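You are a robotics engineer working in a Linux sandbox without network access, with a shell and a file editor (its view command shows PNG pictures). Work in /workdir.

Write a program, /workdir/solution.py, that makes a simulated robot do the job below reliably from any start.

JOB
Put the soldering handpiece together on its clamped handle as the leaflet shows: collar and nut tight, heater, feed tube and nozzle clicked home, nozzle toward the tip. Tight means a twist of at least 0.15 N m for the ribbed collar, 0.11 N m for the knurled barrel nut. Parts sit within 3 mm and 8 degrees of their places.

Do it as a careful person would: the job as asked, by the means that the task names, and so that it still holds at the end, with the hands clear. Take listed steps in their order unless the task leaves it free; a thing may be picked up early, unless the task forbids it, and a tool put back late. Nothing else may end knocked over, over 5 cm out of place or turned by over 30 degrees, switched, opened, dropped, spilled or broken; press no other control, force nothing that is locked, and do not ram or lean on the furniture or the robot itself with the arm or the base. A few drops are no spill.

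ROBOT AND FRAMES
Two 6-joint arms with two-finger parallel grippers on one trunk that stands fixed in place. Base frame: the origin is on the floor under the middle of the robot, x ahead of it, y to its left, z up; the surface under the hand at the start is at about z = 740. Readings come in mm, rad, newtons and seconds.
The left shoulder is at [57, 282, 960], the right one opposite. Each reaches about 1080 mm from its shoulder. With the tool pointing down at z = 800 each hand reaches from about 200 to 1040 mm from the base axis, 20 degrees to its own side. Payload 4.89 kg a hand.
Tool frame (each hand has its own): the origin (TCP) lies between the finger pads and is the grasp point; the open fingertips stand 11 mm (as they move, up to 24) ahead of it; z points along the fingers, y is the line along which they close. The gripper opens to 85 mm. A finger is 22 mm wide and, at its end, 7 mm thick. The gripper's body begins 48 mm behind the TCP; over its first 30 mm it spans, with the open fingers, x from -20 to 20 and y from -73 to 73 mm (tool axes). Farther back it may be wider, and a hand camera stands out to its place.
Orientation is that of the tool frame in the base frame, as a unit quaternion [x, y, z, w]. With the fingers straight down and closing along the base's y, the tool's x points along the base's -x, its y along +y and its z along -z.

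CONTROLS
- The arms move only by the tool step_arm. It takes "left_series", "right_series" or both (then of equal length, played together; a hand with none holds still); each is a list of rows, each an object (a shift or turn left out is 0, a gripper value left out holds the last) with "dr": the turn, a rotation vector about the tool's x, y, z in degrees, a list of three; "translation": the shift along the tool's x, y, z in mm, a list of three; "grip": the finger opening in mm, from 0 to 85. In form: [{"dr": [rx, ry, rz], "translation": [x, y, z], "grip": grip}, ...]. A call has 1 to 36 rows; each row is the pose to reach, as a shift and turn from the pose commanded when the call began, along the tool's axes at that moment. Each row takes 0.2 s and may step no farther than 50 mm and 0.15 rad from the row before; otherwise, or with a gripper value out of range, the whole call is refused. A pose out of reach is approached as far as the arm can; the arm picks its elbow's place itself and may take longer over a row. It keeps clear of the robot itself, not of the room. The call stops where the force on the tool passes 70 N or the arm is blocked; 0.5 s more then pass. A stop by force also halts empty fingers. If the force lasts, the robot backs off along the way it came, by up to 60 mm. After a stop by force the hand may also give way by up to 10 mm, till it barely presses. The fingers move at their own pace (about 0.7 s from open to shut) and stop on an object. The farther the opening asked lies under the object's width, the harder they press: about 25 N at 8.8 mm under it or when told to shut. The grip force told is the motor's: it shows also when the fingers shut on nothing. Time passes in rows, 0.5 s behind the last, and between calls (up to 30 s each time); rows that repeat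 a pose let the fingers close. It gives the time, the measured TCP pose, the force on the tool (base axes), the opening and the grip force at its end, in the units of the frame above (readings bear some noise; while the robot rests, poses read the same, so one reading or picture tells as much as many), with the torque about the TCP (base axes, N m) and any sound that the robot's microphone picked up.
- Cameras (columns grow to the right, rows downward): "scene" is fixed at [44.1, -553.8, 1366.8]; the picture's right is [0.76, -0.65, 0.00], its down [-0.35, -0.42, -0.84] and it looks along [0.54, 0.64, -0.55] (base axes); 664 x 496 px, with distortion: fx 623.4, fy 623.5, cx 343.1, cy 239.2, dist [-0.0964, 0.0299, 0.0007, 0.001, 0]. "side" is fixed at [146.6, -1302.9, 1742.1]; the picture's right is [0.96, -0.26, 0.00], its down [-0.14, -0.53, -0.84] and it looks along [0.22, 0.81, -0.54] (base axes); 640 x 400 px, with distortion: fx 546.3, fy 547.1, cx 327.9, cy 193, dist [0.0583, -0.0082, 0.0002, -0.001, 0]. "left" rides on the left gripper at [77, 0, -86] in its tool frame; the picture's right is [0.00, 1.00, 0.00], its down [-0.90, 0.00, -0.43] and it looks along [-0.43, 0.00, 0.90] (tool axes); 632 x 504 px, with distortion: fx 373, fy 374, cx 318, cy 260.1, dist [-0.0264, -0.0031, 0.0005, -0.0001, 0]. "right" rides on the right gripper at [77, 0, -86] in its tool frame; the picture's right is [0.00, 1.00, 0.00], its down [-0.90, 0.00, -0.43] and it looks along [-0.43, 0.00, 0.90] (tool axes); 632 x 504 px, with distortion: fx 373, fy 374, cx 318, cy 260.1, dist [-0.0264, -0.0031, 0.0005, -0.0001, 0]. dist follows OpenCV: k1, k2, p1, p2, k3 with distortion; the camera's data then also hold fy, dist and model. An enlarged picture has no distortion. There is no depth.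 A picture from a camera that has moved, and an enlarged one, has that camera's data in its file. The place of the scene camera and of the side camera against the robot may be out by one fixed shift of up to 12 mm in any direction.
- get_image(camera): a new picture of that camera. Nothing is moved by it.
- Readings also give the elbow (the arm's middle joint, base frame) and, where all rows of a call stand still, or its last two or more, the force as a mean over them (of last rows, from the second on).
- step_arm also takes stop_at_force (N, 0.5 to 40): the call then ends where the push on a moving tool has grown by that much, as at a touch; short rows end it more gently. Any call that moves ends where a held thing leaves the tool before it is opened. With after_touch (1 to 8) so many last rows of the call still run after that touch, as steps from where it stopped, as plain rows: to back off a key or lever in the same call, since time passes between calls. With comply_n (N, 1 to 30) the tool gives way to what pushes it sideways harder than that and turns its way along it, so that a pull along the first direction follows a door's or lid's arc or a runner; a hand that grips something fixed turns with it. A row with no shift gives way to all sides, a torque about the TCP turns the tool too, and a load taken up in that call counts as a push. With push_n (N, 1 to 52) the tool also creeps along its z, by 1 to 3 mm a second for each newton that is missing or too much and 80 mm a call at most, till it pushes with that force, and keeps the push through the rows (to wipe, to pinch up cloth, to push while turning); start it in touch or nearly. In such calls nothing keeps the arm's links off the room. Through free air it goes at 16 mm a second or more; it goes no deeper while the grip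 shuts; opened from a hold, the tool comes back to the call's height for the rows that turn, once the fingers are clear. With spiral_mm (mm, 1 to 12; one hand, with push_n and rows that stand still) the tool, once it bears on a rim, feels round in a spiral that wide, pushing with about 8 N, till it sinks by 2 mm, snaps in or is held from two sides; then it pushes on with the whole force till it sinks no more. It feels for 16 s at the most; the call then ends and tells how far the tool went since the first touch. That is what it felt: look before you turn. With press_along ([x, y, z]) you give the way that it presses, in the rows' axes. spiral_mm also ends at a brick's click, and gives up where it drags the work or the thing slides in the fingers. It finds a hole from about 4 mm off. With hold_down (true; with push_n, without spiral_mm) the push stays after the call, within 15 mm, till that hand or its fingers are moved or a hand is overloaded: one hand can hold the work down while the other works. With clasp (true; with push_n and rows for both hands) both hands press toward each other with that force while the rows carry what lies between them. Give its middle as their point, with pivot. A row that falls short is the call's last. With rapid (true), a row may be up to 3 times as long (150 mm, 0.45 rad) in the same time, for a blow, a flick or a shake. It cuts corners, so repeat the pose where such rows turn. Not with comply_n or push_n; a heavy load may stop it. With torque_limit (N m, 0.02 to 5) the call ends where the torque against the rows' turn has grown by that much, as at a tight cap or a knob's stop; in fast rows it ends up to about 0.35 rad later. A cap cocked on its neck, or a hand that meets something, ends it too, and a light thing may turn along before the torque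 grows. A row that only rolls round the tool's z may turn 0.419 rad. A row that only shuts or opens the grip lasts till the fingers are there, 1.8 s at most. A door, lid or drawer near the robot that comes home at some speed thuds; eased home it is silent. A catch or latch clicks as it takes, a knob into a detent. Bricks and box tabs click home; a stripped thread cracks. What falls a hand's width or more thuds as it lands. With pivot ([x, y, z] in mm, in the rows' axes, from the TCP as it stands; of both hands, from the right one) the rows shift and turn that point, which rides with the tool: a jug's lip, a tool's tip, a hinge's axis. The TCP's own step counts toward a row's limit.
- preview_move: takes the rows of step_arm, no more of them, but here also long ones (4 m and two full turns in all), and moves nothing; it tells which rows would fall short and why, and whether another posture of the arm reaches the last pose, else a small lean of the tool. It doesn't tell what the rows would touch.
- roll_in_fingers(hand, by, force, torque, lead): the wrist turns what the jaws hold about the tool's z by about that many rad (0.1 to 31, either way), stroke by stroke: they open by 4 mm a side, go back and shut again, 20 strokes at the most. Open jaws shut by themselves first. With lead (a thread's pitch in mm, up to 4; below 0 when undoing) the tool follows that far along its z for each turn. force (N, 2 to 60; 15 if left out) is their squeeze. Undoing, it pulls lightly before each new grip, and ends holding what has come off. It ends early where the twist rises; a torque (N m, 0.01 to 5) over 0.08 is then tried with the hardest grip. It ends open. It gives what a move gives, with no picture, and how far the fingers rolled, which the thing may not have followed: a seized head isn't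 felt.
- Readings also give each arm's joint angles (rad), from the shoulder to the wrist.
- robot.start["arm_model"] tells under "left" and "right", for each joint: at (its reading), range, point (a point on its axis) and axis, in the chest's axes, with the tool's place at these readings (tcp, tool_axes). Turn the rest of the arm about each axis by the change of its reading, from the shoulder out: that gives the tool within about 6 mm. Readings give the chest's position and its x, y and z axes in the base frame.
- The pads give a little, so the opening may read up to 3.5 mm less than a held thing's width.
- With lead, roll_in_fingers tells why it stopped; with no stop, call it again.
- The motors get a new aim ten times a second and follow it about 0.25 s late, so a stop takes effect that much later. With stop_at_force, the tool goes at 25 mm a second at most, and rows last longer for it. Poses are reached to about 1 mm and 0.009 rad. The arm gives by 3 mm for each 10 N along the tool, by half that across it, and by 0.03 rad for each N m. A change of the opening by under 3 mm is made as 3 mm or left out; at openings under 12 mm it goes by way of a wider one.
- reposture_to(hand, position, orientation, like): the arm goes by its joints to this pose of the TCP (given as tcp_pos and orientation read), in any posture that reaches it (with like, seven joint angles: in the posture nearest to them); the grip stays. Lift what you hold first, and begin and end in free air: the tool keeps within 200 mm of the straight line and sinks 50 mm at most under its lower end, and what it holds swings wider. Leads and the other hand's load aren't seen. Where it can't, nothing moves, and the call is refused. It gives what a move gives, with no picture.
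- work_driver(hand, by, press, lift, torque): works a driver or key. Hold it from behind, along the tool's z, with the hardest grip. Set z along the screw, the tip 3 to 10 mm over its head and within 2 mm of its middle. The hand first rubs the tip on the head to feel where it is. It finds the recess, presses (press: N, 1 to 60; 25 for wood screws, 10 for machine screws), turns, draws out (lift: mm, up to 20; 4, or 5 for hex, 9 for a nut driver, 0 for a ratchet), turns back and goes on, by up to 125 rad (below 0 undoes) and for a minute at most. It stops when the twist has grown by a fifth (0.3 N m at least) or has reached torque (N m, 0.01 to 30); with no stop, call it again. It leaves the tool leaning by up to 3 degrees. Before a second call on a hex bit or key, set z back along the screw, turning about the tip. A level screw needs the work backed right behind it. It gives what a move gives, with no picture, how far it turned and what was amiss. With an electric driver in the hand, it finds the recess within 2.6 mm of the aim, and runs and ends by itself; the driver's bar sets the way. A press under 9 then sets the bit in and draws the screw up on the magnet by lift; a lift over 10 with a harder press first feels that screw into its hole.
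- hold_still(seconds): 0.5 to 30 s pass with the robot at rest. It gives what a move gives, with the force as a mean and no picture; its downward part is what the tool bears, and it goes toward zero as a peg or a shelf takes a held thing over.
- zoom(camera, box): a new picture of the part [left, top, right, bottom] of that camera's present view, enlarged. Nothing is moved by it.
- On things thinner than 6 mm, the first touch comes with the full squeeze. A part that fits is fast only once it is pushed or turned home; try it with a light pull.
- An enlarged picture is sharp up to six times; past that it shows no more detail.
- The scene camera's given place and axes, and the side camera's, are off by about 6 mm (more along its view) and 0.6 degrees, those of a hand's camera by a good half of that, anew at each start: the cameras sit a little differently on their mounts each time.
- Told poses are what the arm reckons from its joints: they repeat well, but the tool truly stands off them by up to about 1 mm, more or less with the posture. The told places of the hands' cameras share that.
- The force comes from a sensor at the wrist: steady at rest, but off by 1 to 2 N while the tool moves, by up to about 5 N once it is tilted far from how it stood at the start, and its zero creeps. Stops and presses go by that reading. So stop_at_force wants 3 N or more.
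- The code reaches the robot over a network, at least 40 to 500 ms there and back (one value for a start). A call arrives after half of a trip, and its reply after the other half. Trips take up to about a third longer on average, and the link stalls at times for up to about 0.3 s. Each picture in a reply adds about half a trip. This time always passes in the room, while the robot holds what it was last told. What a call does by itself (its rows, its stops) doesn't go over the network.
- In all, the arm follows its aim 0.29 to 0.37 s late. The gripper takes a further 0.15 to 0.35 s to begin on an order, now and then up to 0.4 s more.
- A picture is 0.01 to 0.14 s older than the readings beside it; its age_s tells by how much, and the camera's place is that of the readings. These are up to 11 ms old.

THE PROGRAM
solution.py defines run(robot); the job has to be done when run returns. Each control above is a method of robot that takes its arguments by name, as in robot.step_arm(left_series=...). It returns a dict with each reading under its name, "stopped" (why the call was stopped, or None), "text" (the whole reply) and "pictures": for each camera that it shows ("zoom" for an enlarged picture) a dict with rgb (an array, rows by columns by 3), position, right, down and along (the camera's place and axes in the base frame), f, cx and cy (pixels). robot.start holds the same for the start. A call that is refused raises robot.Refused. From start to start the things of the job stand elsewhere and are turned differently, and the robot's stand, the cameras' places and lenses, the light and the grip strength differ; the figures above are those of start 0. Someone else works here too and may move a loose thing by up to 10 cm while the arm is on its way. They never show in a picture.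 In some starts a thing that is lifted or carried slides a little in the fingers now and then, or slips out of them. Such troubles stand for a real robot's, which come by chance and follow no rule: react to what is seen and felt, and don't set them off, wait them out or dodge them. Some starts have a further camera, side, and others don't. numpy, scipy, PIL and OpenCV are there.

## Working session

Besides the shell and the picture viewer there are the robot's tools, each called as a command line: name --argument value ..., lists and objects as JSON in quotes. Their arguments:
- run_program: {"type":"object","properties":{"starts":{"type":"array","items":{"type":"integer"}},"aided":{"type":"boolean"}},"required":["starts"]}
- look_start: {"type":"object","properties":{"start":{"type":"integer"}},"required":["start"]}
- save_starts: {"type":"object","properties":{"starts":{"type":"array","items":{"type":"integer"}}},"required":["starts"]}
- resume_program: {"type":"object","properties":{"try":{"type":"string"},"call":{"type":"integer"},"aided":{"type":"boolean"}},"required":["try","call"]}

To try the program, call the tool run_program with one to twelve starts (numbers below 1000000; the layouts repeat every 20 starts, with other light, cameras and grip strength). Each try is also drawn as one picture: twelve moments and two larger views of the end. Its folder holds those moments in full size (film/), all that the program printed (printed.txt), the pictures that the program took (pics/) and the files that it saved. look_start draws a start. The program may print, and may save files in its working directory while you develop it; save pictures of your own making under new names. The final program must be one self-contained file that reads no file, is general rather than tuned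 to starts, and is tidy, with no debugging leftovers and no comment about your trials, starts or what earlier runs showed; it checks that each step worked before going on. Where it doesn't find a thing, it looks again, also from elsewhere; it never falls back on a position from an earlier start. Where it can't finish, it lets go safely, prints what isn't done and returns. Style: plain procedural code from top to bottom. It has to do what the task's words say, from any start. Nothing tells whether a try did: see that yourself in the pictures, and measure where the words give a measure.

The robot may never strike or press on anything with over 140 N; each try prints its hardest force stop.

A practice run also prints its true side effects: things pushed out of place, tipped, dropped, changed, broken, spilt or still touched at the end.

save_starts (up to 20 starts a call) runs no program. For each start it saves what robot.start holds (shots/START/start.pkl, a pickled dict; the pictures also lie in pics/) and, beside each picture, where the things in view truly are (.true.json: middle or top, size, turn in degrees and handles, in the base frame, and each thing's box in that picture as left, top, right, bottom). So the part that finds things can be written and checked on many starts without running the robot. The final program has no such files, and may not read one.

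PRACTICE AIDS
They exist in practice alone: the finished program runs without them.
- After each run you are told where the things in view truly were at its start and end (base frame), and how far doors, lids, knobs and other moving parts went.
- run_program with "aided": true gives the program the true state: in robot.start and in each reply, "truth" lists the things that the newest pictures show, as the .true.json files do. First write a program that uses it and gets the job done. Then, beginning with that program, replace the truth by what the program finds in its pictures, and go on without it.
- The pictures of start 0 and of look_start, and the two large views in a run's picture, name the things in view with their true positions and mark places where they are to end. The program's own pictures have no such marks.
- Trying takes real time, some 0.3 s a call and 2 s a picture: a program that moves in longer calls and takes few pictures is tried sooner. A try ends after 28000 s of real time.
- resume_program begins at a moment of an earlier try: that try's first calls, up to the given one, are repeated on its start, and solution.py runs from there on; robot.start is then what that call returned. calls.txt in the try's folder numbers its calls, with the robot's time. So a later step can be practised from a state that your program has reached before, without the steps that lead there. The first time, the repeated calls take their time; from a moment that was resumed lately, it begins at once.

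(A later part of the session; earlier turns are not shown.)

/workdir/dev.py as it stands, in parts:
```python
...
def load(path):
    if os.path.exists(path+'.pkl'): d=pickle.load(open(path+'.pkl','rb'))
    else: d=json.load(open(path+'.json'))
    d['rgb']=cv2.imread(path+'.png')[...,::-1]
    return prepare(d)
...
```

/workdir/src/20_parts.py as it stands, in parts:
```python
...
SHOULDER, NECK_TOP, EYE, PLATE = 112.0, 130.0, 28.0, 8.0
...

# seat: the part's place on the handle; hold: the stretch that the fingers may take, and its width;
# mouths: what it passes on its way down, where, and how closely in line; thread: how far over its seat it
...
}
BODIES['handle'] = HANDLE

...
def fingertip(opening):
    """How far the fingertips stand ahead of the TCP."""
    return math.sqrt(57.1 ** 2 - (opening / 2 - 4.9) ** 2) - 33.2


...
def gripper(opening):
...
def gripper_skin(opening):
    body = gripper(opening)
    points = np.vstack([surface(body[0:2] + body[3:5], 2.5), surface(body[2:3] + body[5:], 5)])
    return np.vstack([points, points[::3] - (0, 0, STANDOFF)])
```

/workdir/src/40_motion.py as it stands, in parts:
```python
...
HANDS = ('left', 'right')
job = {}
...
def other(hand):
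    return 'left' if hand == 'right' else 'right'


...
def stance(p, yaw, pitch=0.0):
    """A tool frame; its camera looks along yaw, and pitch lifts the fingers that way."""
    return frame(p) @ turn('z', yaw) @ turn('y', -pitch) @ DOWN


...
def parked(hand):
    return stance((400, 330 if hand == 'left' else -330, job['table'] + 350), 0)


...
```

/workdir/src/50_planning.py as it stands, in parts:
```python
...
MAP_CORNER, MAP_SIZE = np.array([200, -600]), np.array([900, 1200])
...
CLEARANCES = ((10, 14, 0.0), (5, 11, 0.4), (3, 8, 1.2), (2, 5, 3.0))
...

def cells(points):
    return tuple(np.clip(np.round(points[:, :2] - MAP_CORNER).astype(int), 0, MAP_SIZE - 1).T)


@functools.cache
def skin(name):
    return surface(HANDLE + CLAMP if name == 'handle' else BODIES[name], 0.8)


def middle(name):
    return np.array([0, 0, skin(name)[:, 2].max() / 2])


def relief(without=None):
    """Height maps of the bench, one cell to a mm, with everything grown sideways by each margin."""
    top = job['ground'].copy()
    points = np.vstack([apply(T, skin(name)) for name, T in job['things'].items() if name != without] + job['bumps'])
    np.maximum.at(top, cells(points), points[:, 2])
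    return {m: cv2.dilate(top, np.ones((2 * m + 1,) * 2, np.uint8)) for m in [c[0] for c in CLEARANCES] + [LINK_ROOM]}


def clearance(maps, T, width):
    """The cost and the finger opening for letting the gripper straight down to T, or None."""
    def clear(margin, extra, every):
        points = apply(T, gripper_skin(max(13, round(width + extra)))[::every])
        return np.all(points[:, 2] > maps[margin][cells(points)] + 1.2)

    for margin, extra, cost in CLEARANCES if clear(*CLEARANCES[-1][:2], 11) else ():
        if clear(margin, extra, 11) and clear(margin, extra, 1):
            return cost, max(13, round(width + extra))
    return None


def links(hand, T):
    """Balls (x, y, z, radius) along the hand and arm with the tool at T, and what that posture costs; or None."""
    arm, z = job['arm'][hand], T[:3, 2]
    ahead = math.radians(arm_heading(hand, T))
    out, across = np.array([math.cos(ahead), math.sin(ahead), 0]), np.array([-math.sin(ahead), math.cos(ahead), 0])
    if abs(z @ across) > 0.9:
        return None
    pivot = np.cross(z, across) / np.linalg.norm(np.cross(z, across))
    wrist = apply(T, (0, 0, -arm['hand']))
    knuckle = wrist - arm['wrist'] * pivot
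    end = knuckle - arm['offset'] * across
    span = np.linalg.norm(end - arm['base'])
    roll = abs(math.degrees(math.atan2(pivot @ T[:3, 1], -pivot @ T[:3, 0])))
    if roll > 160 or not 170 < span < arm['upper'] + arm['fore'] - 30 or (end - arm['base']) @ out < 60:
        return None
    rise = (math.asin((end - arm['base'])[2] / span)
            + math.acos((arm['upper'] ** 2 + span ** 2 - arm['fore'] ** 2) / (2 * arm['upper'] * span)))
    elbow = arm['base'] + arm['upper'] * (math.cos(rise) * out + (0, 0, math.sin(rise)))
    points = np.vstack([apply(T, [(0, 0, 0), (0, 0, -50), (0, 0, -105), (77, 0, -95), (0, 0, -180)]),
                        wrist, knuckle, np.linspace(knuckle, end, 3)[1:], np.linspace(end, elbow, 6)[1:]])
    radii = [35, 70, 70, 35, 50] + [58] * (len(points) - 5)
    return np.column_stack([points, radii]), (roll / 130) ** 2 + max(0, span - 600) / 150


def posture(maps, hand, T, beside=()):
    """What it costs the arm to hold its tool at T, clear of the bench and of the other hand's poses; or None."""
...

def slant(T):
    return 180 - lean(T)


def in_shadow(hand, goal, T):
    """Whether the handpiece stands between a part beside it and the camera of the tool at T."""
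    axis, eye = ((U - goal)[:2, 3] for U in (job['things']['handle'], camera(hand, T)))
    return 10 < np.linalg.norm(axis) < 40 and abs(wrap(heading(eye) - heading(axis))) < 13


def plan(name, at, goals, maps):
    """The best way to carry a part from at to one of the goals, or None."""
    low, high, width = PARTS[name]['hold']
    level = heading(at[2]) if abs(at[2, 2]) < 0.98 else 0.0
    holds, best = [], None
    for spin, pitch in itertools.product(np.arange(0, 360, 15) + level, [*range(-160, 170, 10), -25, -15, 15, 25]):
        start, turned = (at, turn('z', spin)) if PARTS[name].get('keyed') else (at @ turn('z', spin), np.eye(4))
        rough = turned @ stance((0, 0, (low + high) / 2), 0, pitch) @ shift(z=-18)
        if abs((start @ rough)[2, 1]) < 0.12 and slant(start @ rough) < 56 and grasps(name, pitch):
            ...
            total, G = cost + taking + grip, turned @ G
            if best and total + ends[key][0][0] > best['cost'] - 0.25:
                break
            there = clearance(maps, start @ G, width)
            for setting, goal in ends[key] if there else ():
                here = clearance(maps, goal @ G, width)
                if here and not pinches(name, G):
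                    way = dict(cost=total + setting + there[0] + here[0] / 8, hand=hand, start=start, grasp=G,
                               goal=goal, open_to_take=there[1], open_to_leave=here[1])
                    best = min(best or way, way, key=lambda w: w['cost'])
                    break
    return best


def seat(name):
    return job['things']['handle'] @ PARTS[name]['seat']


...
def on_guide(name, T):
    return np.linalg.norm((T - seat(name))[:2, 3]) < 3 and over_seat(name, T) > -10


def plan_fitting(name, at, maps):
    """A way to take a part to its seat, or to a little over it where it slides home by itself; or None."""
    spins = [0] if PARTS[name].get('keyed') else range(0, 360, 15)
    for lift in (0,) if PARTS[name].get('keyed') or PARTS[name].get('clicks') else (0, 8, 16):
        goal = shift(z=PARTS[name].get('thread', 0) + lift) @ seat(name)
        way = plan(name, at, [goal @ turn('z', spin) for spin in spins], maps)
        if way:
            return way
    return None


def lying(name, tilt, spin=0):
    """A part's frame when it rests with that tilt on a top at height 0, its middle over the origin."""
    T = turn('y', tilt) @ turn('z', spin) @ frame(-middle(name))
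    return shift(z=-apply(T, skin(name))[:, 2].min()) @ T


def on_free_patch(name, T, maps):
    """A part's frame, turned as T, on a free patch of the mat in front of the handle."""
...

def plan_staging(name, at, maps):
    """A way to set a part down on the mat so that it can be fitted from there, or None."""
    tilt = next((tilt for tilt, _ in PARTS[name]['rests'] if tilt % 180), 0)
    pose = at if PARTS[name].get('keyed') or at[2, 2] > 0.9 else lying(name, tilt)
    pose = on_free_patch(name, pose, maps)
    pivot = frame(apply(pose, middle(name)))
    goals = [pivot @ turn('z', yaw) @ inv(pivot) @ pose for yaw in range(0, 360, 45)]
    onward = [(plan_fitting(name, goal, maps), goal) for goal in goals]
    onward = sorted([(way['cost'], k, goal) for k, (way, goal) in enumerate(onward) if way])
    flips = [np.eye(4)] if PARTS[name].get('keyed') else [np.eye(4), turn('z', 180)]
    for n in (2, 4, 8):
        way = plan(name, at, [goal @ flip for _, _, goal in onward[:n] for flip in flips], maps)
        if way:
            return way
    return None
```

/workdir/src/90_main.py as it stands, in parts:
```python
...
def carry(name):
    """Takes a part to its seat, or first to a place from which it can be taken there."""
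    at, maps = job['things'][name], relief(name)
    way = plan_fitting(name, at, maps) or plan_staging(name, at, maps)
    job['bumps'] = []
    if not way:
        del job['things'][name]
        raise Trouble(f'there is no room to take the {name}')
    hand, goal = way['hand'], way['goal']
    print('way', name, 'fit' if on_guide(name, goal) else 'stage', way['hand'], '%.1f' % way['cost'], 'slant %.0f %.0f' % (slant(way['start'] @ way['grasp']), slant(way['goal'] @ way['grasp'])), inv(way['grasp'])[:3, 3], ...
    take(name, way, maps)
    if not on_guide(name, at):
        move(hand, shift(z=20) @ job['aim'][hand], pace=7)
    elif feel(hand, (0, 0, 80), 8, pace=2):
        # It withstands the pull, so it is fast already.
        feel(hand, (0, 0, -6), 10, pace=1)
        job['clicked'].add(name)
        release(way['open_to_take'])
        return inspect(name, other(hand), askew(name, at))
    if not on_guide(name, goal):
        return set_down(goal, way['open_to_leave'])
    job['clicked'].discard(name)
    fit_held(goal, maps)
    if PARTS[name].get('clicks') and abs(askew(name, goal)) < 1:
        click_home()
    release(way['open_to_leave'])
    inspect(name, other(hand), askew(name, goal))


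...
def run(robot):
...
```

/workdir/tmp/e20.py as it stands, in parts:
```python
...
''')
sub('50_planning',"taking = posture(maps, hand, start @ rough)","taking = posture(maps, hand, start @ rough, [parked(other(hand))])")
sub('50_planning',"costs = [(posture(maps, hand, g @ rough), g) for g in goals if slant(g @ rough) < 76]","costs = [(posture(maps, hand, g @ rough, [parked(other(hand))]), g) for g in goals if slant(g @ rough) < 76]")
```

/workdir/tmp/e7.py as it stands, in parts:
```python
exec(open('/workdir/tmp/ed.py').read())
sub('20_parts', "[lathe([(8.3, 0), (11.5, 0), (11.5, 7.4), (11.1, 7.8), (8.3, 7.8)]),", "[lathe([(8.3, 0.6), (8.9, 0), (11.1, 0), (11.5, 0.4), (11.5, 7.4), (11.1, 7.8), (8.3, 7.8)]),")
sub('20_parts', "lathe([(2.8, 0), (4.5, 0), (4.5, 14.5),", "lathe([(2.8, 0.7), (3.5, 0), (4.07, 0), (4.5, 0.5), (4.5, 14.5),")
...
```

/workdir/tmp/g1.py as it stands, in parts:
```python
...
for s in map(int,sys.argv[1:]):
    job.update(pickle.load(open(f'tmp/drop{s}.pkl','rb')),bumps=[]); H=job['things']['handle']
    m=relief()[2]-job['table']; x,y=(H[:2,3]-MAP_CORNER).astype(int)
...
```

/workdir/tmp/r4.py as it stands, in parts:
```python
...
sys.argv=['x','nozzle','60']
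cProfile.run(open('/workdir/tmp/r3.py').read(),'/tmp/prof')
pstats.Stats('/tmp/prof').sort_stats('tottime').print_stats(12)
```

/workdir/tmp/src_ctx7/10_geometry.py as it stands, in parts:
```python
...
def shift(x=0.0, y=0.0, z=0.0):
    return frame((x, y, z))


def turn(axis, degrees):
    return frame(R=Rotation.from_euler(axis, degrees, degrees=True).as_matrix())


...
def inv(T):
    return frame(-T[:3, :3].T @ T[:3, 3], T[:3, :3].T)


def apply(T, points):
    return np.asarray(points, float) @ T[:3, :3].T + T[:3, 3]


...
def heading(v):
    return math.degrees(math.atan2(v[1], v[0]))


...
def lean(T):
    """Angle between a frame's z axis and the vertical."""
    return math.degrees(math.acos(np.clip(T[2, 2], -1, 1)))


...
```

View /workdir/tmp/m.png

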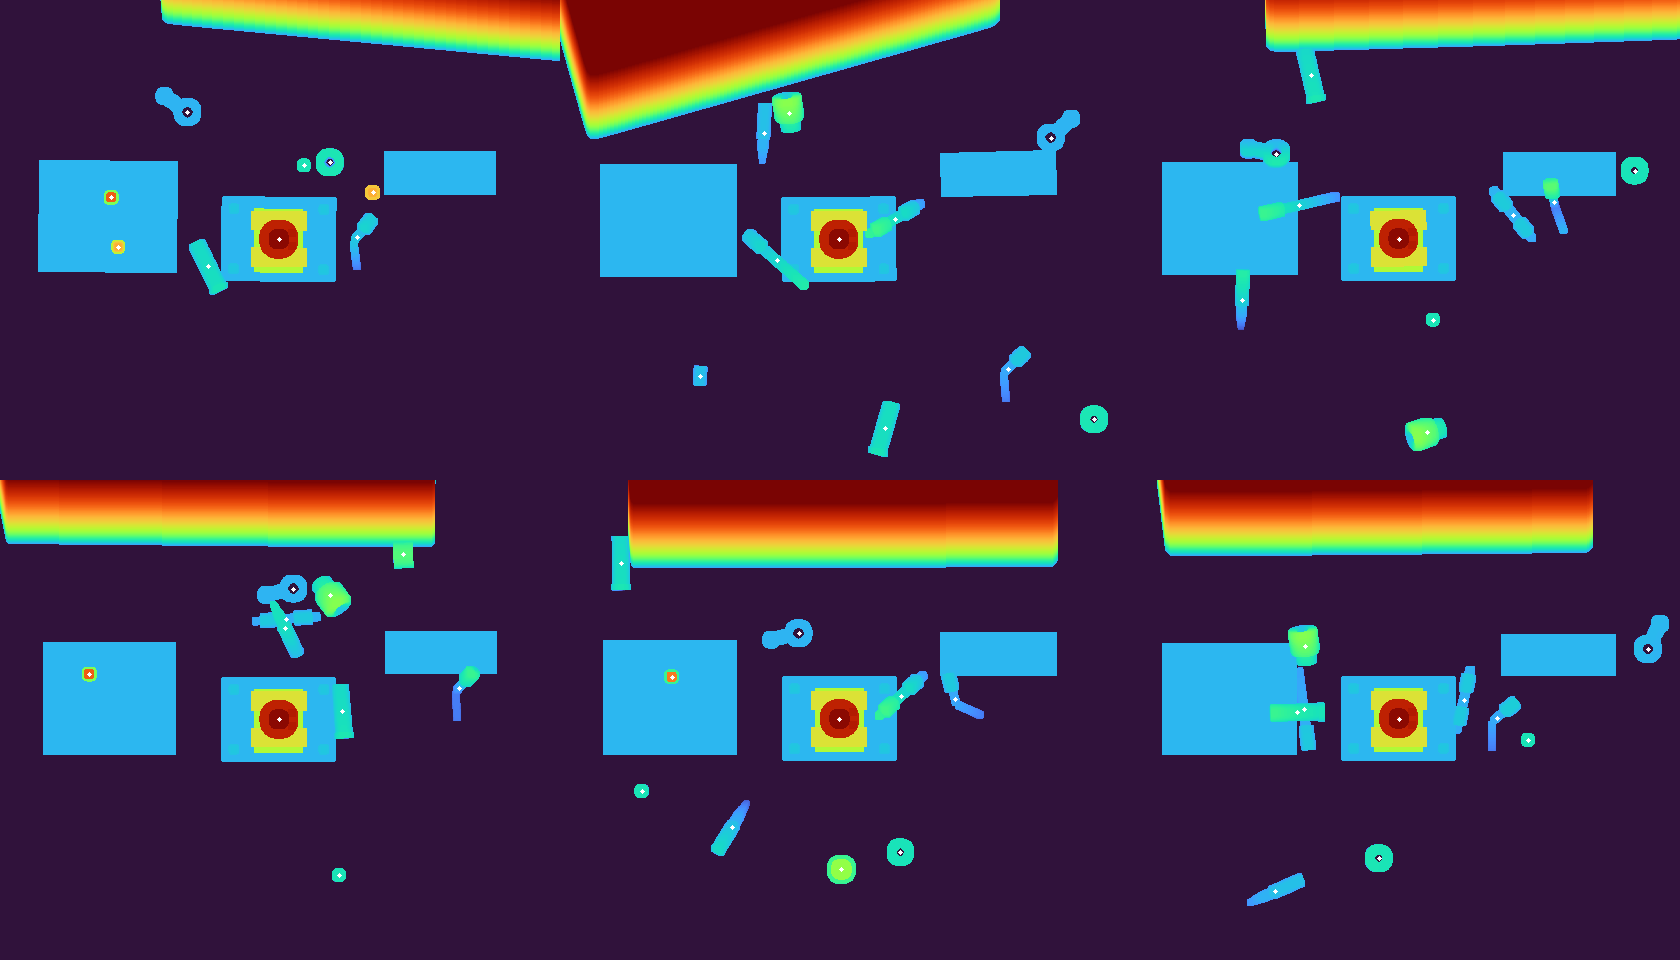

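```bash
cd /workdir && cp -r src tmp/src_ctx8 && cat > tmp/e21.py <<'EOF'
from tmp.ed import *
cut('20_parts',"# seat: the part's place","BODIES['handle']", '''
def rod(low, high, width, at=None, flat=False):
    """A hold: a stretch along z that the pads close on, from any side or, where it is flat, along y."""
    return {'stretch': (low, high), 'width': width, 'at': np.eye(4) if at is None else at, 'flat': flat}


def endwise(length):
    return rod(-2, 2.25, length, shift(z=length / 2) @ turn('y', 90) @ turn('z', 90), flat=True)


# seat: the part's place on the handle; holds: where the fingers may take it, the first for fitting it;
# mouths: what it passes on its way down, where, and how closely in line; thread: how far over its seat it
# comes to rest before it is screwed down; rests: how it may stand or lie when loose, as (tilt, spin).
OVER_HEATER = ('heater', (0, 0, 78), 0.4)
STANDS, LIES, ON_ITS_HEAD = (0, 0), (90, 0), (180, 0)
PARTS = {
    'heater': dict(seat=shift(z=116), holds=[rod(22, 46, 5), rod(1, 19, 10), rod(50, 76, 5), endwise(78)],
                   mouths=[('handle', (0, 0, NECK_TOP), 0.4)], clicks=True, rests=[STANDS, (91.5, 0)]),
    'bracket': dict(seat=shift(z=SHOULDER) @ turn('z', -90), keyed=True,
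                    holds=[rod(0, 7.6, 23), rod(0, 7.6, 13, shift(EYE)), rod(0, 7.6, 46, shift(11.5) @ turn('z', 90), flat=True)],
                    mouths=[('heater', (0, 0, 78), 1.5), ('handle', (0, 0, NECK_TOP), 0.4)],
                    rests=[STANDS, ON_ITS_HEAD, (90, 80), (90, -80)]),
    'collar': dict(seat=shift(z=120), holds=[rod(0.5, 17.5, 24.8), rod(22, 31, 15.6)], mouths=[OVER_HEATER],
                   twist=0.15, thread=4.7, brass=False, rests=[(110, 0), STANDS, LIES, ON_ITS_HEAD]),
    'spacer': dict(seat=shift(z=151.5), holds=[rod(6, 14.5, 9), rod(0.5, 9, 9), endwise(15)], mouths=[OVER_HEATER],
                   brass=True, rests=[STANDS, LIES, ON_ITS_HEAD]),
    'tip': dict(seat=shift(z=166.6), holds=[rod(16, 31, 9), rod(1, 16, 9), endwise(56.5)], mouths=[OVER_HEATER],
                rests=[STANDS, LIES]),
    'barrel': dict(seat=shift(z=151.5), holds=[rod(22, 44, 12.7), rod(3, 22, 12.7), rod(38, 49, 12.7), endwise(49.5)],
                   mouths=[('tip', (0, 0, 56.5), 0.4)], rests=[STANDS, (91.5, 0), ON_ITS_HEAD]),
    'nut': dict(seat=shift(z=144), holds=[rod(3, 14.4, 23), rod(0.4, 9, 23), endwise(14.8)], twist=0.11, thread=4.0,
                mouths=[('tip', (0, 0, 56.5), 1.5), ('barrel', (0, 0, 49.5), 0.4)], brass=True,
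                rests=[STANDS, LIES, ON_ITS_HEAD]),
    'tube': dict(seat=shift(0, -EYE, SHOULDER), holds=[rod(42, 55, 10.2), rod(8.3, 21, 10.2), endwise(63.6)],
                 mouths=[('bracket', (EYE, 0, 7.8), 0.4)], clicks=True, rests=[STANDS, LIES]),
    'nozzle': dict(seat=shift(0, -EYE, 168) @ turn('z', 90), holds=[rod(6, 13, 10.2), rod(0.5, 8, 10.2)],
                   mouths=[('tube', (0, 0, 63.6), 0.4)], clicks=True, keyed=True,
                   rests=[STANDS, (90, 80), (90, -80), (120, 120), (120, -120), (130, 180)]),
}
''')
cut('50_planning',"@functools.cache\ndef grasps","def slant", '''@functools.cache
def grasps(stretch, width, pitch):
    """Ways to lay the pads on a hold with the tool pitched so against it: (cost, the tool's frame in the hold's)."""
    (low, high), tip, found = stretch, fingertip(width), []
    axis = np.outer(np.arange(low, high, 0.25), (0, 0, 1))
    pitched = stance((0, 0, (low + high) / 2), 0, pitch)
    for aside, depth in itertools.product((0, -3, 3, -6, 6, -8, 8, -9.5, 9.5), [*np.arange(-1, 4, 0.5), *np.arange(4, 20, 1.5)]):
        G = pitched @ shift(-aside, 0, depth - tip)
        q = apply(inv(G), axis)
        held = q[(np.abs(q[:, 0]) < 9.5) & (q[:, 2] < tip) & (q[:, 2] > tip - 30)]
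        if len(held) >= 16:
            lowest = apply(G, [(-11, 0, tip), (11, 0, tip)])[:, 2].min()
            found.append(((max(0, min(12, high - low) - len(held) / 4) / 4) ** 2 + (held[:, 0].mean() / 10) ** 2
                          + ((tip - held[:, 2].mean() - 8) / 12) ** 2 + max(0, min(6, low + 3) - lowest) / 5, G))
    return sorted(found, key=lambda grasp: grasp[0])


def pinches(name, G, width):
    """Whether the gripper, shut to that width, would touch the part anywhere but at its hold."""
    p, slack = apply(inv(G), skin(name)[::5]), np.array([1.5, -0.4, 1.5])
    return any(np.all((p > s['span'][0] - slack) & (p < s['span'][1] + slack), axis=1).any() for s in gripper(width))


''')
cut('50_planning',"def plan(name","def seat(", '''def approaches(name, at, hold):
    """The ways to come at a hold from above, the cheapest first.

    Each is (cost, the part's frame, the turned hold's frame in that, the tool's rough frame in it, the pitch)."""
    keyed, level, found = PARTS[name].get('keyed'), heading(at[2]) if abs(at[2, 2]) < 0.98 else 0.0, []
    if not keyed:
        at, level = at @ turn('z', level), 0.0
    for spin, pitch in itertools.product((0, 180) if hold['flat'] else np.arange(0, 360, 15) + level,
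                                         [*range(-180, 180, 10), -25, -15, 15, 25]):
        start, turned = (at, hold['at'] @ turn('z', spin)) if keyed or hold['flat'] else (at @ turn('z', spin), hold['at'])
        rough = turned @ stance((0, 0, np.mean(hold['stretch'])), 0, pitch) @ shift(z=-18)
        if abs((start @ rough)[2, 1]) < 0.2 and slant(start @ rough) < 56 and grasps(hold['stretch'], hold['width'], pitch):
            found.append(((slant(start @ rough) / 35) ** 2 + (pitch / 70) ** 2, start, turned, rough, pitch))
    return sorted(found, key=lambda way: way[0])


def plan(name, at, goals, maps, hold):
    """The best way to carry a part by a hold from at to one of the goals, or None."""
    width, ends, best = hold['width'], {}, None
    for (cost, start, turned, rough, pitch), hand in itertools.product(approaches(name, at, hold), HANDS):
        beside = [parked(other(hand))]
        taking = posture(maps, hand, start @ rough, beside)
        if taking is None or best and cost + taking > best['cost']:
            continue
        key = (hand, rough.tobytes())
        if key not in ends:
            costs = [(posture(maps, hand, g @ rough, beside), g) for g in goals if slant(g @ rough) < 76]
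            ends[key] = sorted([(c + 1.5 * in_shadow(hand, g, g @ rough), g) for c, g in costs if c is not None],
                               key=lambda c: c[0])[:6]
        for grip, G in grasps(hold['stretch'], width, pitch) if ends[key] else ():
            total, G = cost + taking + grip, turned @ G
            if best and total + ends[key][0][0] > best['cost'] - 0.25:
                break
            there = clearance(maps, start @ G, width)
            for setting, goal in ends[key] if there and not pinches(name, G, width) else ():
                here = clearance(maps, goal @ G, width)
                if here:
                    way = dict(cost=total + setting + there[0] + here[0] / 8, hand=hand, hold=hold, start=start, grasp=G,
                               goal=goal, open_to_take=there[1], open_to_leave=here[1])
                    best = min(best or way, way, key=lambda w: w['cost'])
                    break
    return best


''')
sub('50_planning',"way = plan(name, at, [goal @ turn('z', spin) for spin in spins], maps)","way = plan(name, at, [goal @ turn('z', spin) for spin in spins], maps, PARTS[name]['holds'][0])")
cut('50_planning',"def plan_staging",None, '''def plan_shifting(name, at, goals, maps):
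    """A way to carry a part to one of the goals on the mat by the first hold that will do, or None."""
    if not PARTS[name].get('keyed'):
        goals = goals + [goal @ turn('z', 180) for goal in goals]
    return next(filter(None, (plan(name, at, goals, maps, hold) for hold in PARTS[name]['holds'] if goals)), None)


def plan_staging(name, at, maps):
    """A way to put a part where it can be fitted from, or else where it gets one regrip nearer to that; or None."""
    if name == 'nozzle' and not on_guide(name, at):
        # It takes a new grip best on the feed tube, however it is turned there.
        goals = [seat(name) @ turn('z', spin) for spin in range(30, 360, 30)]
        way = plan(name, at, [goal for goal in goals if plan_fitting(name, goal, maps)], maps, PARTS[name]['holds'][0])
        if way:
            return way
    stages = [[on_free_patch(name, turn('z', yaw) @ lying(name, *rest), maps) for yaw in range(0, 360, 45)]
              for rest in sorted(PARTS[name]['rests'], key=lambda rest: abs(rest[0] - lean(at)))]
    nearer = None
    for _ in range(3):
        good, rest = [], []
        for poses in stages:
            onward = [(plan_fitting(name, T, maps) if nearer is None else plan_shifting(name, T, nearer, maps), T) for T in poses]
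            goals = [T for _, T in sorted([(way['cost'], T) for way, T in onward if way], key=lambda c: c[0])]
            way = plan_shifting(name, at, goals[:3], maps) or plan_shifting(name, at, goals[3:], maps)
            if way:
                return way
            good += goals
            rest += [] if goals else [poses]
        stages, nearer = rest, good
    return None
''')
EOF
./py tmp/e21.py
cat > tmp/p4.py <<'EOF'
from tmp.sv import *
import sys
def desc(w): return '%s c%.1f w%.0f sl %.0f/%.0f op %d/%d ->t%.0f%s'%(w['hand'][0],w['cost'],w['hold']['width'],slant(w['start']@w['grasp']),slant(w['goal']@w['grasp']),w['open_to_take'],w['open_to_leave'],lean(w['goal']),'G' if on_guide(n,w['goal']) else '') if w else 'NONE'
names=[a for a in sys.argv[1:] if not a.isdigit()] or list(PARTS)
for s in [int(a) for a in sys.argv[1:] if a.isdigit()]:
    job.update(pickle.load(open(f'tmp/drop{s}.pkl','rb')),bumps=[]); H=job['things']['handle']; print(s,H[:3,3])
    drops=dict(job['things'])
    for n in PARTS:
        if n in drops and n in names:
            first=pickle.load(open(f'runs/020_start{s}/record.pkl','rb'))['before']
            k=list(PARTS).index(n)
            job['things']={'handle':H}|{m:(seat(m) if i<k else first[m]) for i,m in enumerate(PARTS) if m!=n}
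            job['things'][n]=at=drops[n]; job['loose']=list(PARTS)[k:]
            t=time.time(); maps=relief(n); out=[]; T=at
            for _ in range(5):
                w=plan_fitting(n,T,maps)
                if w: out.append(desc(w)); break
                w=plan_staging(n,T,maps); out.append(desc(w))
                if not w: break
                T=w['goal']
            if len(out)>1 or out[0]=='NONE': print('   %-8s %3.0fs tilt %3.0f'%(n,time.time()-t,lean(at)),np.round(apply(at,middle(n))-H[:3,3]),' | '.join(out),flush=True)
EOF
(timeout 560 ./py tmp/p4.py bracket 64 65 66 67 > tmp/p4a.txt 2>&1 &) ; timeout 560 ./py tmp/p4.py bracket 70 71 74 75 > tmp/p4b.txt 2>&1; cat tmp/p4a.txt tmp/p4b.txt
```

```text
64 [560.36  29.76 739.99]
   bracket  169s tilt   0 [127.  91.   4.] l c1.0 w13 sl 0/0 op 27/27 ->t0 | l c2.7 w23 sl 25/25 op 37/28 ->t0G
65 [610.35  29.64 739.67]
   bracket  167s tilt 180 [ 102. -212.    4.] NONE
66 [559.98  29.93 740.92]
   bracket  157s tilt  23 [ 85. 122.   8.] l c3.9 w23 sl 23/0 op 31/37 ->t0 | l c2.7 w23 sl 25/25 op 37/28 ->t0G
70 [659.72 130.06 740.33]
   bracket  181s tilt  90 [ -80. -141.   12.] NONE
71 [659.25  80.01 739.98]
   bracket  167s tilt 178 [-152. -219.    4.] NONE
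74 [559.83  30.07 740.44]
   bracket  195s tilt 180 [85. 41.  4.] NONE
```

```bash
cd /workdir && pkill -f p4.py; cat > tmp/p5.py <<'EOF'
from tmp.sv import *
import sys,cProfile,pstats
def desc(w): return '%s c%.1f w%.0f sl %.0f/%.0f op %d/%d ->t%.0f%s'%(w['hand'][0],w['cost'],w['hold']['width'],slant(w['start']@w['grasp']),slant(w['goal']@w['grasp']),w['open_to_take'],w['open_to_leave'],lean(w['goal']),'G' if on_guide(n,w['goal']) else '') if w else 'NONE'
s=70; n='bracket'
job.update(pickle.load(open(f'tmp/drop{s}.pkl','rb')),bumps=[]); H=job['things']['handle']
first=pickle.load(open(f'runs/020_start{s}/record.pkl','rb'))['before']; k=list(PARTS).index(n)
job['things']={'handle':H}|{m:(seat(m) if i<k else first[m]) for i,m in enumerate(PARTS) if m!=n}; maps=relief(n)
ups=[on_free_patch(n,turn('z',y)@lying(n,0,0),maps) for y in range(0,360,45)]
def go():
    for T in ups[:4]:
        t=time.time(); print(desc(plan_fitting(n,T,maps)),time.time()-t,flush=True)
cProfile.run('go()','tmp/prof'); pstats.Stats('tmp/prof').sort_stats('cumtime').print_stats(12)
hold=PARTS[n]['holds'][2]
for rest in PARTS[n]['rests']:
    T=on_free_patch(n,turn('z',90)@lying(n,*rest),maps); print(rest,T[:3,3])
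    for c,start,turned,rough,pitch in approaches(n,T,hold):
        ok=[G for g,G in grasps(hold['stretch'],46,pitch) if clearance(maps,start@turned@G,46)]
        print('   pitch',pitch,'y',(start@rough)[:3,1],'slant %.0f'%slant(start@rough),len(ok),sum(not pinches(n,turned@G,46) for G in ok),[posture(maps,h,start@rough) for h in HANDS])
EOF
./py tmp/p5.py 2>&1 | cut -c1-170 | grep -v '^$'
```

```text
l c2.9 w23 sl 25/25 op 37/28 ->t0G 8.149808645248413
l c3.0 w23 sl 25/25 op 37/28 ->t0G 7.931431293487549
l c3.1 w23 sl 25/25 op 37/28 ->t0G 7.965116739273071
l c2.9 w23 sl 25/25 op 37/28 ->t0G 7.58171010017395
Fri Dec 25 16:32:43 2026    tmp/prof
         8377735 function calls in 31.629 seconds
   Ordered by: cumulative time
   List reduced from 165 to 12 due to restriction <12>
   ncalls  tottime  percall  cumtime  percall filename:lineno(function)
        1    0.000    0.000   31.629   31.629 {built-in method builtins.exec}
        1    0.000    0.000   31.628   31.628 <string>:1(<module>)
        1    0.000    0.000   31.628   31.628 /workdir/tmp/p5.py:9(go)
        4    0.000    0.000   31.628    7.907 /workdir/src/50_planning.py:175(plan_fitting)
        4    0.775    0.194   31.627    7.907 /workdir/src/50_planning.py:134(plan)
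   104816    0.266    0.000   20.986    0.000 /workdir/src/50_planning.py:32(clearance)
   136075    4.408    0.000   20.708    0.000 /workdir/src/50_planning.py:34(clear)
   139686    4.757    0.000    9.803    0.000 /workdir/src/50_planning.py:11(cells)
   186136    6.279    0.000    6.404    0.000 /workdir/src/10_geometry.py:30(apply)
     4992    0.196    0.000    4.891    0.001 /workdir/src/50_planning.py:68(posture)
    12521    0.661    0.000    4.277    0.000 /workdir/src/50_planning.py:44(links)
(0, 0) [485.   105.   740.33]
   pitch 0 y [-0. -1.  0.] slant 0 54 54 [1.5027554715608322, 1.1540063702384558]
   pitch 0 y [0. 1. 0.] slant 0 54 54 [0.02520032833174544, 0.09632860546502346]
   pitch -10 y [-0. -1.  0.] slant 10 21 21 [1.4687359828443403, 1.1148831825453396]
   pitch 10 y [-0. -1.  0.] slant 10 21 21 [None, np.float64(1.2609702535532894)]
   pitch -10 y [0. 1. 0.] slant 10 21 21 [0.020426762387549584, np.float64(0.13985706575918735)]
   pitch 10 y [0. 1. 0.] slant 10 21 21 [0.029825705625400222, 0.10806676375968531]
   pitch -15 y [-0. -1.  0.] slant 15 12 12 [1.454349282572101, 1.099714019648251]
   pitch 15 y [-0. -1.  0.] slant 15 12 12 [None, np.float64(1.4072280184922328)]
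   pitch -15 y [0. 1. 0.] slant 15 12 12 [0.018104366856814835, np.float64(0.2502510420452855)]
   pitch 15 y [0. 1. 0.] slant 15 12 12 [0.031916300444286505, 0.11285761935567355]
   pitch -20 y [-0. -1.  0.] slant 20 9 9 [1.442228679225586, 1.0878055252977965]
   pitch 20 y [-0. -1.  0.] slant 20 9 9 [None, np.float64(1.558503851967995)]
   pitch -20 y [0. 1. 0.] slant 20 9 9 [0.015868892869371175, np.float64(0.3631360660601282)]
   pitch 20 y [0. 1. 0.] slant 20 9 9 [0.03374096073465269, 0.11671531091822841]
   pitch -25 y [-0. -1.  0.] slant 25 6 6 [1.432858094381575, 1.0795102535668912]
   pitch 25 y [-0. -1.  0.] slant 25 6 6 [None, None]
   pitch -25 y [0. 1. 0.] slant 25 6 6 [None, None]
   pitch 25 y [0. 1. 0.] slant 25 6 6 [0.03519183807571135, 0.11945356883706858]
   pitch -30 y [-0. -1.  0.] slant 30 6 6 [1.4268124451766082, 1.0752962494404197]
   pitch -30 y [0. 1. 0.] slant 30 6 6 [None, None]
   pitch 30 y [-0. -1.  0.] slant 30 0 0 [None, None]
   pitch 30 y [0. 1. 0.] slant 30 6 6 [0.03614669332911804, 0.12086084416274129]
   pitch -40 y [-0. -1.  0.] slant 40 3 3 [1.42752373830351, 1.0818126129102335]
   pitch -40 y [0. 1. 0.] slant 40 3 3 [None, None]
   pitch 40 y [-0. -1.  0.] slant 40 0 0 [None, None]
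   pitch 40 y [0. 1. 0.] slant 40 3 3 [0.03603358223881433, 0.11868932560769863]
   pitch -50 y [-0. -1.  0.] slant 50 2 2 [1.4511988649767422, 1.1153185882845524]
   pitch -50 y [0. 1. 0.] slant 50 0 0 [None, None]
   pitch 50 y [-0. -1.  0.] slant 50 0 0 [None, None]
   pitch 50 y [0. 1. 0.] slant 50 0 0 [0.03238496382608328, 0.10793126137384375]
(180, 0) [485.   105.   748.13]
   pitch 140 y [0. 1. 0.] slant 40 13 13 [None, None]
   pitch 140 y [ 0. -1. -0.] slant 40 13 13 [1.380598799708923, 1.1057832229711124]
   pitch -140 y [0. 1. 0.] slant 40 13 13 [0.04394328364294716, 0.1109243723143662]
   pitch -140 y [ 0. -1. -0.] slant 40 0 0 [None, None]
   pitch 150 y [0. 1. 0.] slant 30 15 15 [None, None]
   pitch 150 y [ 0. -1. -0.] slant 30 15 15 [1.378962595569009, 1.0995066225609895]
   pitch -150 y [0. 1. 0.] slant 30 15 15 [0.04423576594036036, 0.11292407205212592]
   pitch -150 y [ 0. -1. -0.] slant 30 0 0 [None, None]
   pitch 130 y [0. 1. 0.] slant 50 0 0 [None, None]
   pitch 130 y [ 0. -1. -0.] slant 50 11 11 [1.4065438404608948, 1.1392444702283435]
   pitch -130 y [0. 1. 0.] slant 50 0 0 [0.03945680655099212, 0.10065481324306072]
   pitch -130 y [ 0. -1. -0.] slant 50 0 0 [None, None]
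   pitch -160 y [0. 1. 0.] slant 20 20 20 [0.04150492843195771, 0.10883049129649265]
   pitch 160 y [0. 1. 0.] slant 20 20 20 [0.019988567553144515, np.float64(0.24896168635727986)]
   pitch -160 y [ 0. -1. -0.] slant 20 20 20 [None, np.float64(1.4752862134319338)]
   pitch 160 y [ 0. -1. -0.] slant 20 20 20 [1.394495997935071, 1.1124357922264136]
   pitch -170 y [0. 1. 0.] slant 10 35 35 [0.03690899900815541, 0.10043297963946497]
   pitch 170 y [0. 1. 0.] slant 10 35 35 [0.025588040193675353, 0.07609796670156842]
   pitch -170 y [ 0. -1. -0.] slant 10 35 35 [1.4997743908452346, 1.2293416094097132]
   pitch 170 y [ 0. -1. -0.] slant 10 35 35 [1.4220520415220612, 1.1399913129759418]
   pitch -180 y [0. 1. 0.] slant 0 56 56 [0.03137910789275637, 0.08914447328080453]
   pitch -180 y [ 0. -1. -0.] slant 0 56 56 [1.457993203360164, 1.1794930192158795]
(90, 80) [485.   101.1  751.83]
   pitch -70 y [ 0.98 -0.    0.17] slant 22 12 12 [0.3513389802906535, np.float64(1.2869910079519244)]
   pitch 70 y [-0.98  0.   -0.17] slant 22 21 21 [0.6270689323764126, np.float64(0.1778689179729932)]
   pitch -80 y [ 0.98 -0.    0.17] slant 14 26 26 [0.3013210704521456, 1.1114866182542347]
   pitch 80 y [-0.98  0.   -0.17] slant 14 38 38 [0.6983747425873283, 0.10912763904980188]
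   pitch -60 y [ 0.98 -0.    0.17] slant 31 7 7 [0.40837606052709147, np.float64(1.6789550035781284)]
   pitch 60 y [-0.98  0.   -0.17] slant 31 13 13 [0.5558780585730062, np.float64(0.4496904152563763)]
   pitch -90 y [ 0.98 -0.    0.17] slant 10 56 56 [0.2553597330054772, 1.041506656393115]
   pitch 90 y [-0.98  0.   -0.17] slant 10 56 56 [0.7731404836300909, 0.13254918586084377]
   pitch -50 y [ 0.98 -0.    0.17] slant 41 3 3 [0.47737163950064404, np.float64(2.0872809386700713)]
   pitch 50 y [-0.98  0.   -0.17] slant 41 8 8 [0.4812120887449223, np.float64(0.725026304435177)]
   pitch -100 y [ 0.98 -0.    0.17] slant 14 38 38 [0.21165681157834842, 0.9832512304019956]
   pitch 100 y [-0.98  0.   -0.17] slant 14 43 43 [0.8547994277714653, 0.15446875386036363]
   pitch 40 y [-0.98  0.   -0.17] slant 51 4 4 [0.39858411608463296, None]
   pitch -40 y [ 0.98 -0.    0.17] slant 51 0 0 [0.567431058815634, None]
   pitch -110 y [ 0.98 -0.    0.17] slant 22 17 17 [0.1692906392587017, 0.9360372524704852]
   pitch 110 y [-0.98  0.   -0.17] slant 22 17 17 [0.9470519614773235, 0.17399343456893318]
   pitch -120 y [ 0.98 -0.    0.17] slant 31 10 10 [0.1281701189774272, 0.8999472332505246]
   pitch 120 y [-0.98  0.   -0.17] slant 31 10 10 [1.0539216011825092, 0.19006103222067533]
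   pitch -130 y [ 0.98 -0.    0.17] slant 41 6 6 [0.08911835643367733, 0.8764472321876123]
   pitch 130 y [-0.98  0.   -0.17] slant 41 6 6 [1.1795880275669424, 0.2010874733238701]
   pitch -140 y [ 0.98 -0.    0.17] slant 51 2 2 [0.05396944379502477, 0.8697166643534407]
   pitch 140 y [-0.98  0.   -0.17] slant 51 0 0 [1.3278002209989253, 0.20433055633640199]
(90, -80) [485.   101.1  751.83]
   pitch -70 y [ 0.98 -0.   -0.17] slant 22 21 21 [0.3753304672898436, np.float64(1.6073471146965779)]
   pitch 70 y [-0.98  0.    0.17] slant 22 21 21 [0.5959425951581256, np.float64(0.7103983421989442)]
   pitch -80 y [ 0.98 -0.   -0.17] slant 14 42 42 [0.33385761147255344, np.float64(1.2982749857215712)]
   pitch 80 y [-0.98  0.    0.17] slant 14 38 38 [0.6509444022112653, np.float64(0.4704303086830296)]
   pitch 60 y [-0.98  0.    0.17] slant 31 13 13 [0.5400391829569756, None]
   pitch -60 y [ 0.98 -0.   -0.17] slant 31 13 13 [0.42216440879671674, None]
   pitch 90 y [-0.98  0.    0.17] slant 10 56 56 [0.7071251573912964, np.float64(0.22765364597794635)]
   pitch -90 y [ 0.98 -0.   -0.17] slant 10 56 56 [0.2956184358879868, np.float64(0.9958774514141671)]
   pitch 50 y [-0.98  0.    0.17] slant 41 8 8 [0.48081877048973864, None]
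   pitch -50 y [ 0.98 -0.   -0.17] slant 41 8 8 [0.4777635456014045, None]
   pitch 100 y [-0.98  0.    0.17] slant 14 26 26 [0.7665263184692185, 0.18750092966877852]
   pitch -100 y [ 0.98 -0.   -0.17] slant 14 38 38 [0.2591833160264354, 0.9055456226995114]
   pitch 40 y [-0.98  0.    0.17] slant 51 4 4 [0.41501996554110754, None]
   pitch -40 y [ 0.98 -0.   -0.17] slant 51 0 0 [0.5481846852436516, None]
   pitch -110 y [ 0.98 -0.   -0.17] slant 22 17 17 [0.22356690860544026, 0.8782805693112858]
   pitch 110 y [-0.98  0.    0.17] slant 22 9 9 [0.8313550950368244, 0.2002107332377683]
   pitch 120 y [-0.98  0.    0.17] slant 31 5 5 [0.9041586967247399, 0.20924375538641724]
   pitch -120 y [ 0.98 -0.   -0.17] slant 31 10 10 [0.18813280535257013, 0.8596695947026084]
   pitch 130 y [-0.98  0.    0.17] slant 41 2 2 [0.9879851938402455, 0.21277222938662022]
   pitch -130 y [ 0.98 -0.   -0.17] slant 41 6 6 [0.1526003450684373, 0.8525622624645994]
   pitch -140 y [ 0.98 -0.   -0.17] slant 51 2 2 [np.float64(0.2437884033906179), 0.8635233516339843]
   pitch 140 y [-0.98  0.    0.17] slant 51 0 0 [np.float64(1.2131499724228811), 0.20734891633725083]
```

```bash
cd /workdir && cat > tmp/e22.py <<'EOF'
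from tmp.ed import *
cut('50_planning',"def cells(points):","@functools.cache\ndef skin", '''def cells(points):
    return tuple(np.clip(np.round(points[..., k] - MAP_CORNER[k]).astype(int), 0, MAP_SIZE[k] - 1) for k in (0, 1))


''')
cut('50_planning',"def clearance(","def links(", '''def clear(maps, frames, width, room=CLEARANCES[-1], every=23):
    """For each frame whether the gripper can be let straight down to it, going by so few of its points."""
    points = gripper_skin(finger_gap(width, room))[::every] @ frames[:, :3, :3].transpose(0, 2, 1) + frames[:, None, :3, 3]
    return np.all(points[..., 2] > maps[room[0]][cells(points)] + 1.2, axis=1)


def finger_gap(width, room):
    return int(np.clip(round(width + room[1]), 13, 85))


def clearance(maps, T, width):
    """The cost and the finger opening for letting the gripper straight down to T, or None."""
    for room in CLEARANCES if clear(maps, T[None], width, every=7) else ():
        if clear(maps, T[None], width, room, 7) and clear(maps, T[None], width, room, 1):
            return room[2], finger_gap(width, room)
    return None


''')
sub('50_planning',"        for grip, G in grasps(hold['stretch'], width, pitch) if ends[key] else ():\n            total, G = cost + taking + grip, turned @ G\n",
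'''        if not ends[key]:
            continue
        grips, frames = (np.array(column) for column in zip(*grasps(hold['stretch'], width, pitch)))
        frames = turned @ frames
        fits = clear(maps, start @ frames, width)
        fits[fits] = np.any([clear(maps, goal @ frames[fits], width) for _, goal in ends[key]], axis=0)
        for total, G in zip(cost + taking + grips[fits], frames[fits]):
''')
cut('50_planning',"def plan_shifting","def plan_staging", '''def plan_shifting(name, at, goals, maps):
    """A way to carry a part to one of the goals on the mat, or to just over it, by the first hold that will do; or None."""
    if not PARTS[name].get('keyed'):
        goals = goals + [goal @ turn('z', 180) for goal in goals]
    ways = (plan(name, at, [shift(z=lift) @ goal for goal in goals], maps, hold)
            for lift in (0, 6) for hold in PARTS[name]['holds'] if goals)
    return next(filter(None, ways), None)


''')
EOF
./py tmp/e22.py
(timeout 560 ./py tmp/p4.py bracket 64 65 66 67 > tmp/p4a.txt 2>&1 &) ; timeout 560 ./py tmp/p4.py bracket 70 71 74 75 > tmp/p4b.txt 2>&1; cat tmp/p4a.txt tmp/p4b.txt
```

```text
64 [560.36  29.76 739.99]
   bracket   54s tilt   0 [127.  91.   4.] l c1.0 w13 sl 0/0 op 27/27 ->t0 | l c2.7 w23 sl 25/25 op 37/28 ->t0G
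65 [610.35  29.64 739.67]
   bracket  121s tilt 180 [ 102. -212.    4.] NONE
66 [559.98  29.93 740.92]
   bracket   62s tilt  23 [ 85. 122.   8.] l c3.9 w23 sl 23/0 op 31/37 ->t0 | l c2.7 w23 sl 25/25 op 37/28 ->t0G
67 [559.48  30.78 739.91]
   bracket  157s tilt 178 [147.   8.   4.] NONE
70 [659.72 130.06 740.33]
   bracket   88s tilt  90 [ -80. -141.   12.] NONE
71 [659.25  80.01 739.98]
   bracket  114s tilt 178 [-152. -219.    4.] NONE
74 [559.83  30.07 740.44]
   bracket  141s tilt 180 [85. 41.  4.] NONE
75 [560.07  30.36 740.04]
   bracket  130s tilt  90 [-72.  64.  12.] NONE
```

```bash
cd /workdir && cat > tmp/e23.py <<'EOF'
from tmp.ed import *
cut('50_planning',"def plan_shifting",None, '''def in_the_open(name, T, maps):
    return [on_free_patch(name, turn('z', yaw) @ T, maps) for yaw in range(0, 360, 45)]


def plan_shifting(name, at, goals, maps):
    """A way to carry a part to one of the goals on the mat, or to a little over it, by the first hold that will do; or None."""
    if not PARTS[name].get('keyed'):
        goals = goals + [goal @ turn('z', 180) for goal in goals]
    ways = (plan(name, at, [shift(z=lift) @ goal for goal in goals], maps, hold)
            for lift in (0, 16) for hold in PARTS[name]['holds'] if goals)
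    return next(filter(None, ways), None)


def plan_staging(name, at, maps):
    """A way to put a part where it can be fitted from, or else where it is one new grip away from that; or None."""
    way, good, others = None, [], []
    if name == 'nozzle' and not on_guide(name, at):
        # It is gripped anew best on the feed tube, however it is turned there.
        goals = [seat(name) @ turn('z', spin) for spin in range(30, 360, 30)]
        way = plan(name, at, [goal for goal in goals if plan_fitting(name, goal, maps)], maps, PARTS[name]['holds'][0])
    if name == 'bracket' and at[2, 2] < -0.7:
        # Stood on its eye with a lean, it falls right side up.
        good = in_the_open(name, turn('y', 65), maps)
        way = plan_shifting(name, at, good, maps)
    for rest in sorted(PARTS[name]['rests'], key=lambda rest: abs(rest[0] - lean(at))):
        if way is None:
            onward = [(plan_fitting(name, T, maps), T) for T in in_the_open(name, lying(name, *rest), maps)]
            goals = [T for _, T in sorted([(then['cost'], T) for then, T in onward if then], key=lambda c: c[0])]
            way = plan_shifting(name, at, goals[:3], maps) or plan_shifting(name, at, goals[3:], maps)
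            good, others = good + goals, others + [T for then, T in onward if not then]
    return way or plan_shifting(name, at, [T for T in others[:8] if plan_shifting(name, T, good, maps)], maps)
''')
EOF
./py tmp/e23.py
(timeout 570 ./py tmp/p4.py bracket 65 67 71 > tmp/p4a.txt 2>&1 &) ; timeout 570 ./py tmp/p4.py bracket 70 74 75 > tmp/p4b.txt 2>&1; cat tmp/p4a.txt tmp/p4b.txt
```

```text
65 [610.35  29.64 739.67]
   bracket  144s tilt 180 [ 102. -212.    4.] NONE
67 [559.48  30.78 739.91]
   bracket  128s tilt 178 [147.   8.   4.] l c7.2 w23 sl 8/10 op 34/37 ->t180 | l c11.4 w23 sl 40/75 op 37/37 ->t65 | l c3.2 w23 sl 15/50 op 37/37 ->t0G
71 [659.25  80.01 739.98]
   bracket    3s tilt 178 [-152. -219.    4.] l c9.7 w23 sl 40/75 op 37/37 ->t65 | l c3.2 w23 sl 15/50 op 37/37 ->t0G
70 [659.72 130.06 740.33]
   bracket   82s tilt  90 [ -80. -141.   12.] r c5.9 w46 sl 31/60 op 60/60 ->t0 | r c2.6 w23 sl 30/30 op 37/34 ->t0G
74 [559.83  30.07 740.44]
   bracket  157s tilt 180 [85. 41.  4.] l c7.2 w23 sl 10/10 op 34/37 ->t180 | l c10.5 w23 sl 40/75 op 37/37 ->t65 | l c3.2 w23 sl 15/50 op 37/37 ->t0G
75 [560.07  30.36 740.04]
   bracket   84s tilt  90 [-72.  64.  12.] NONE
```

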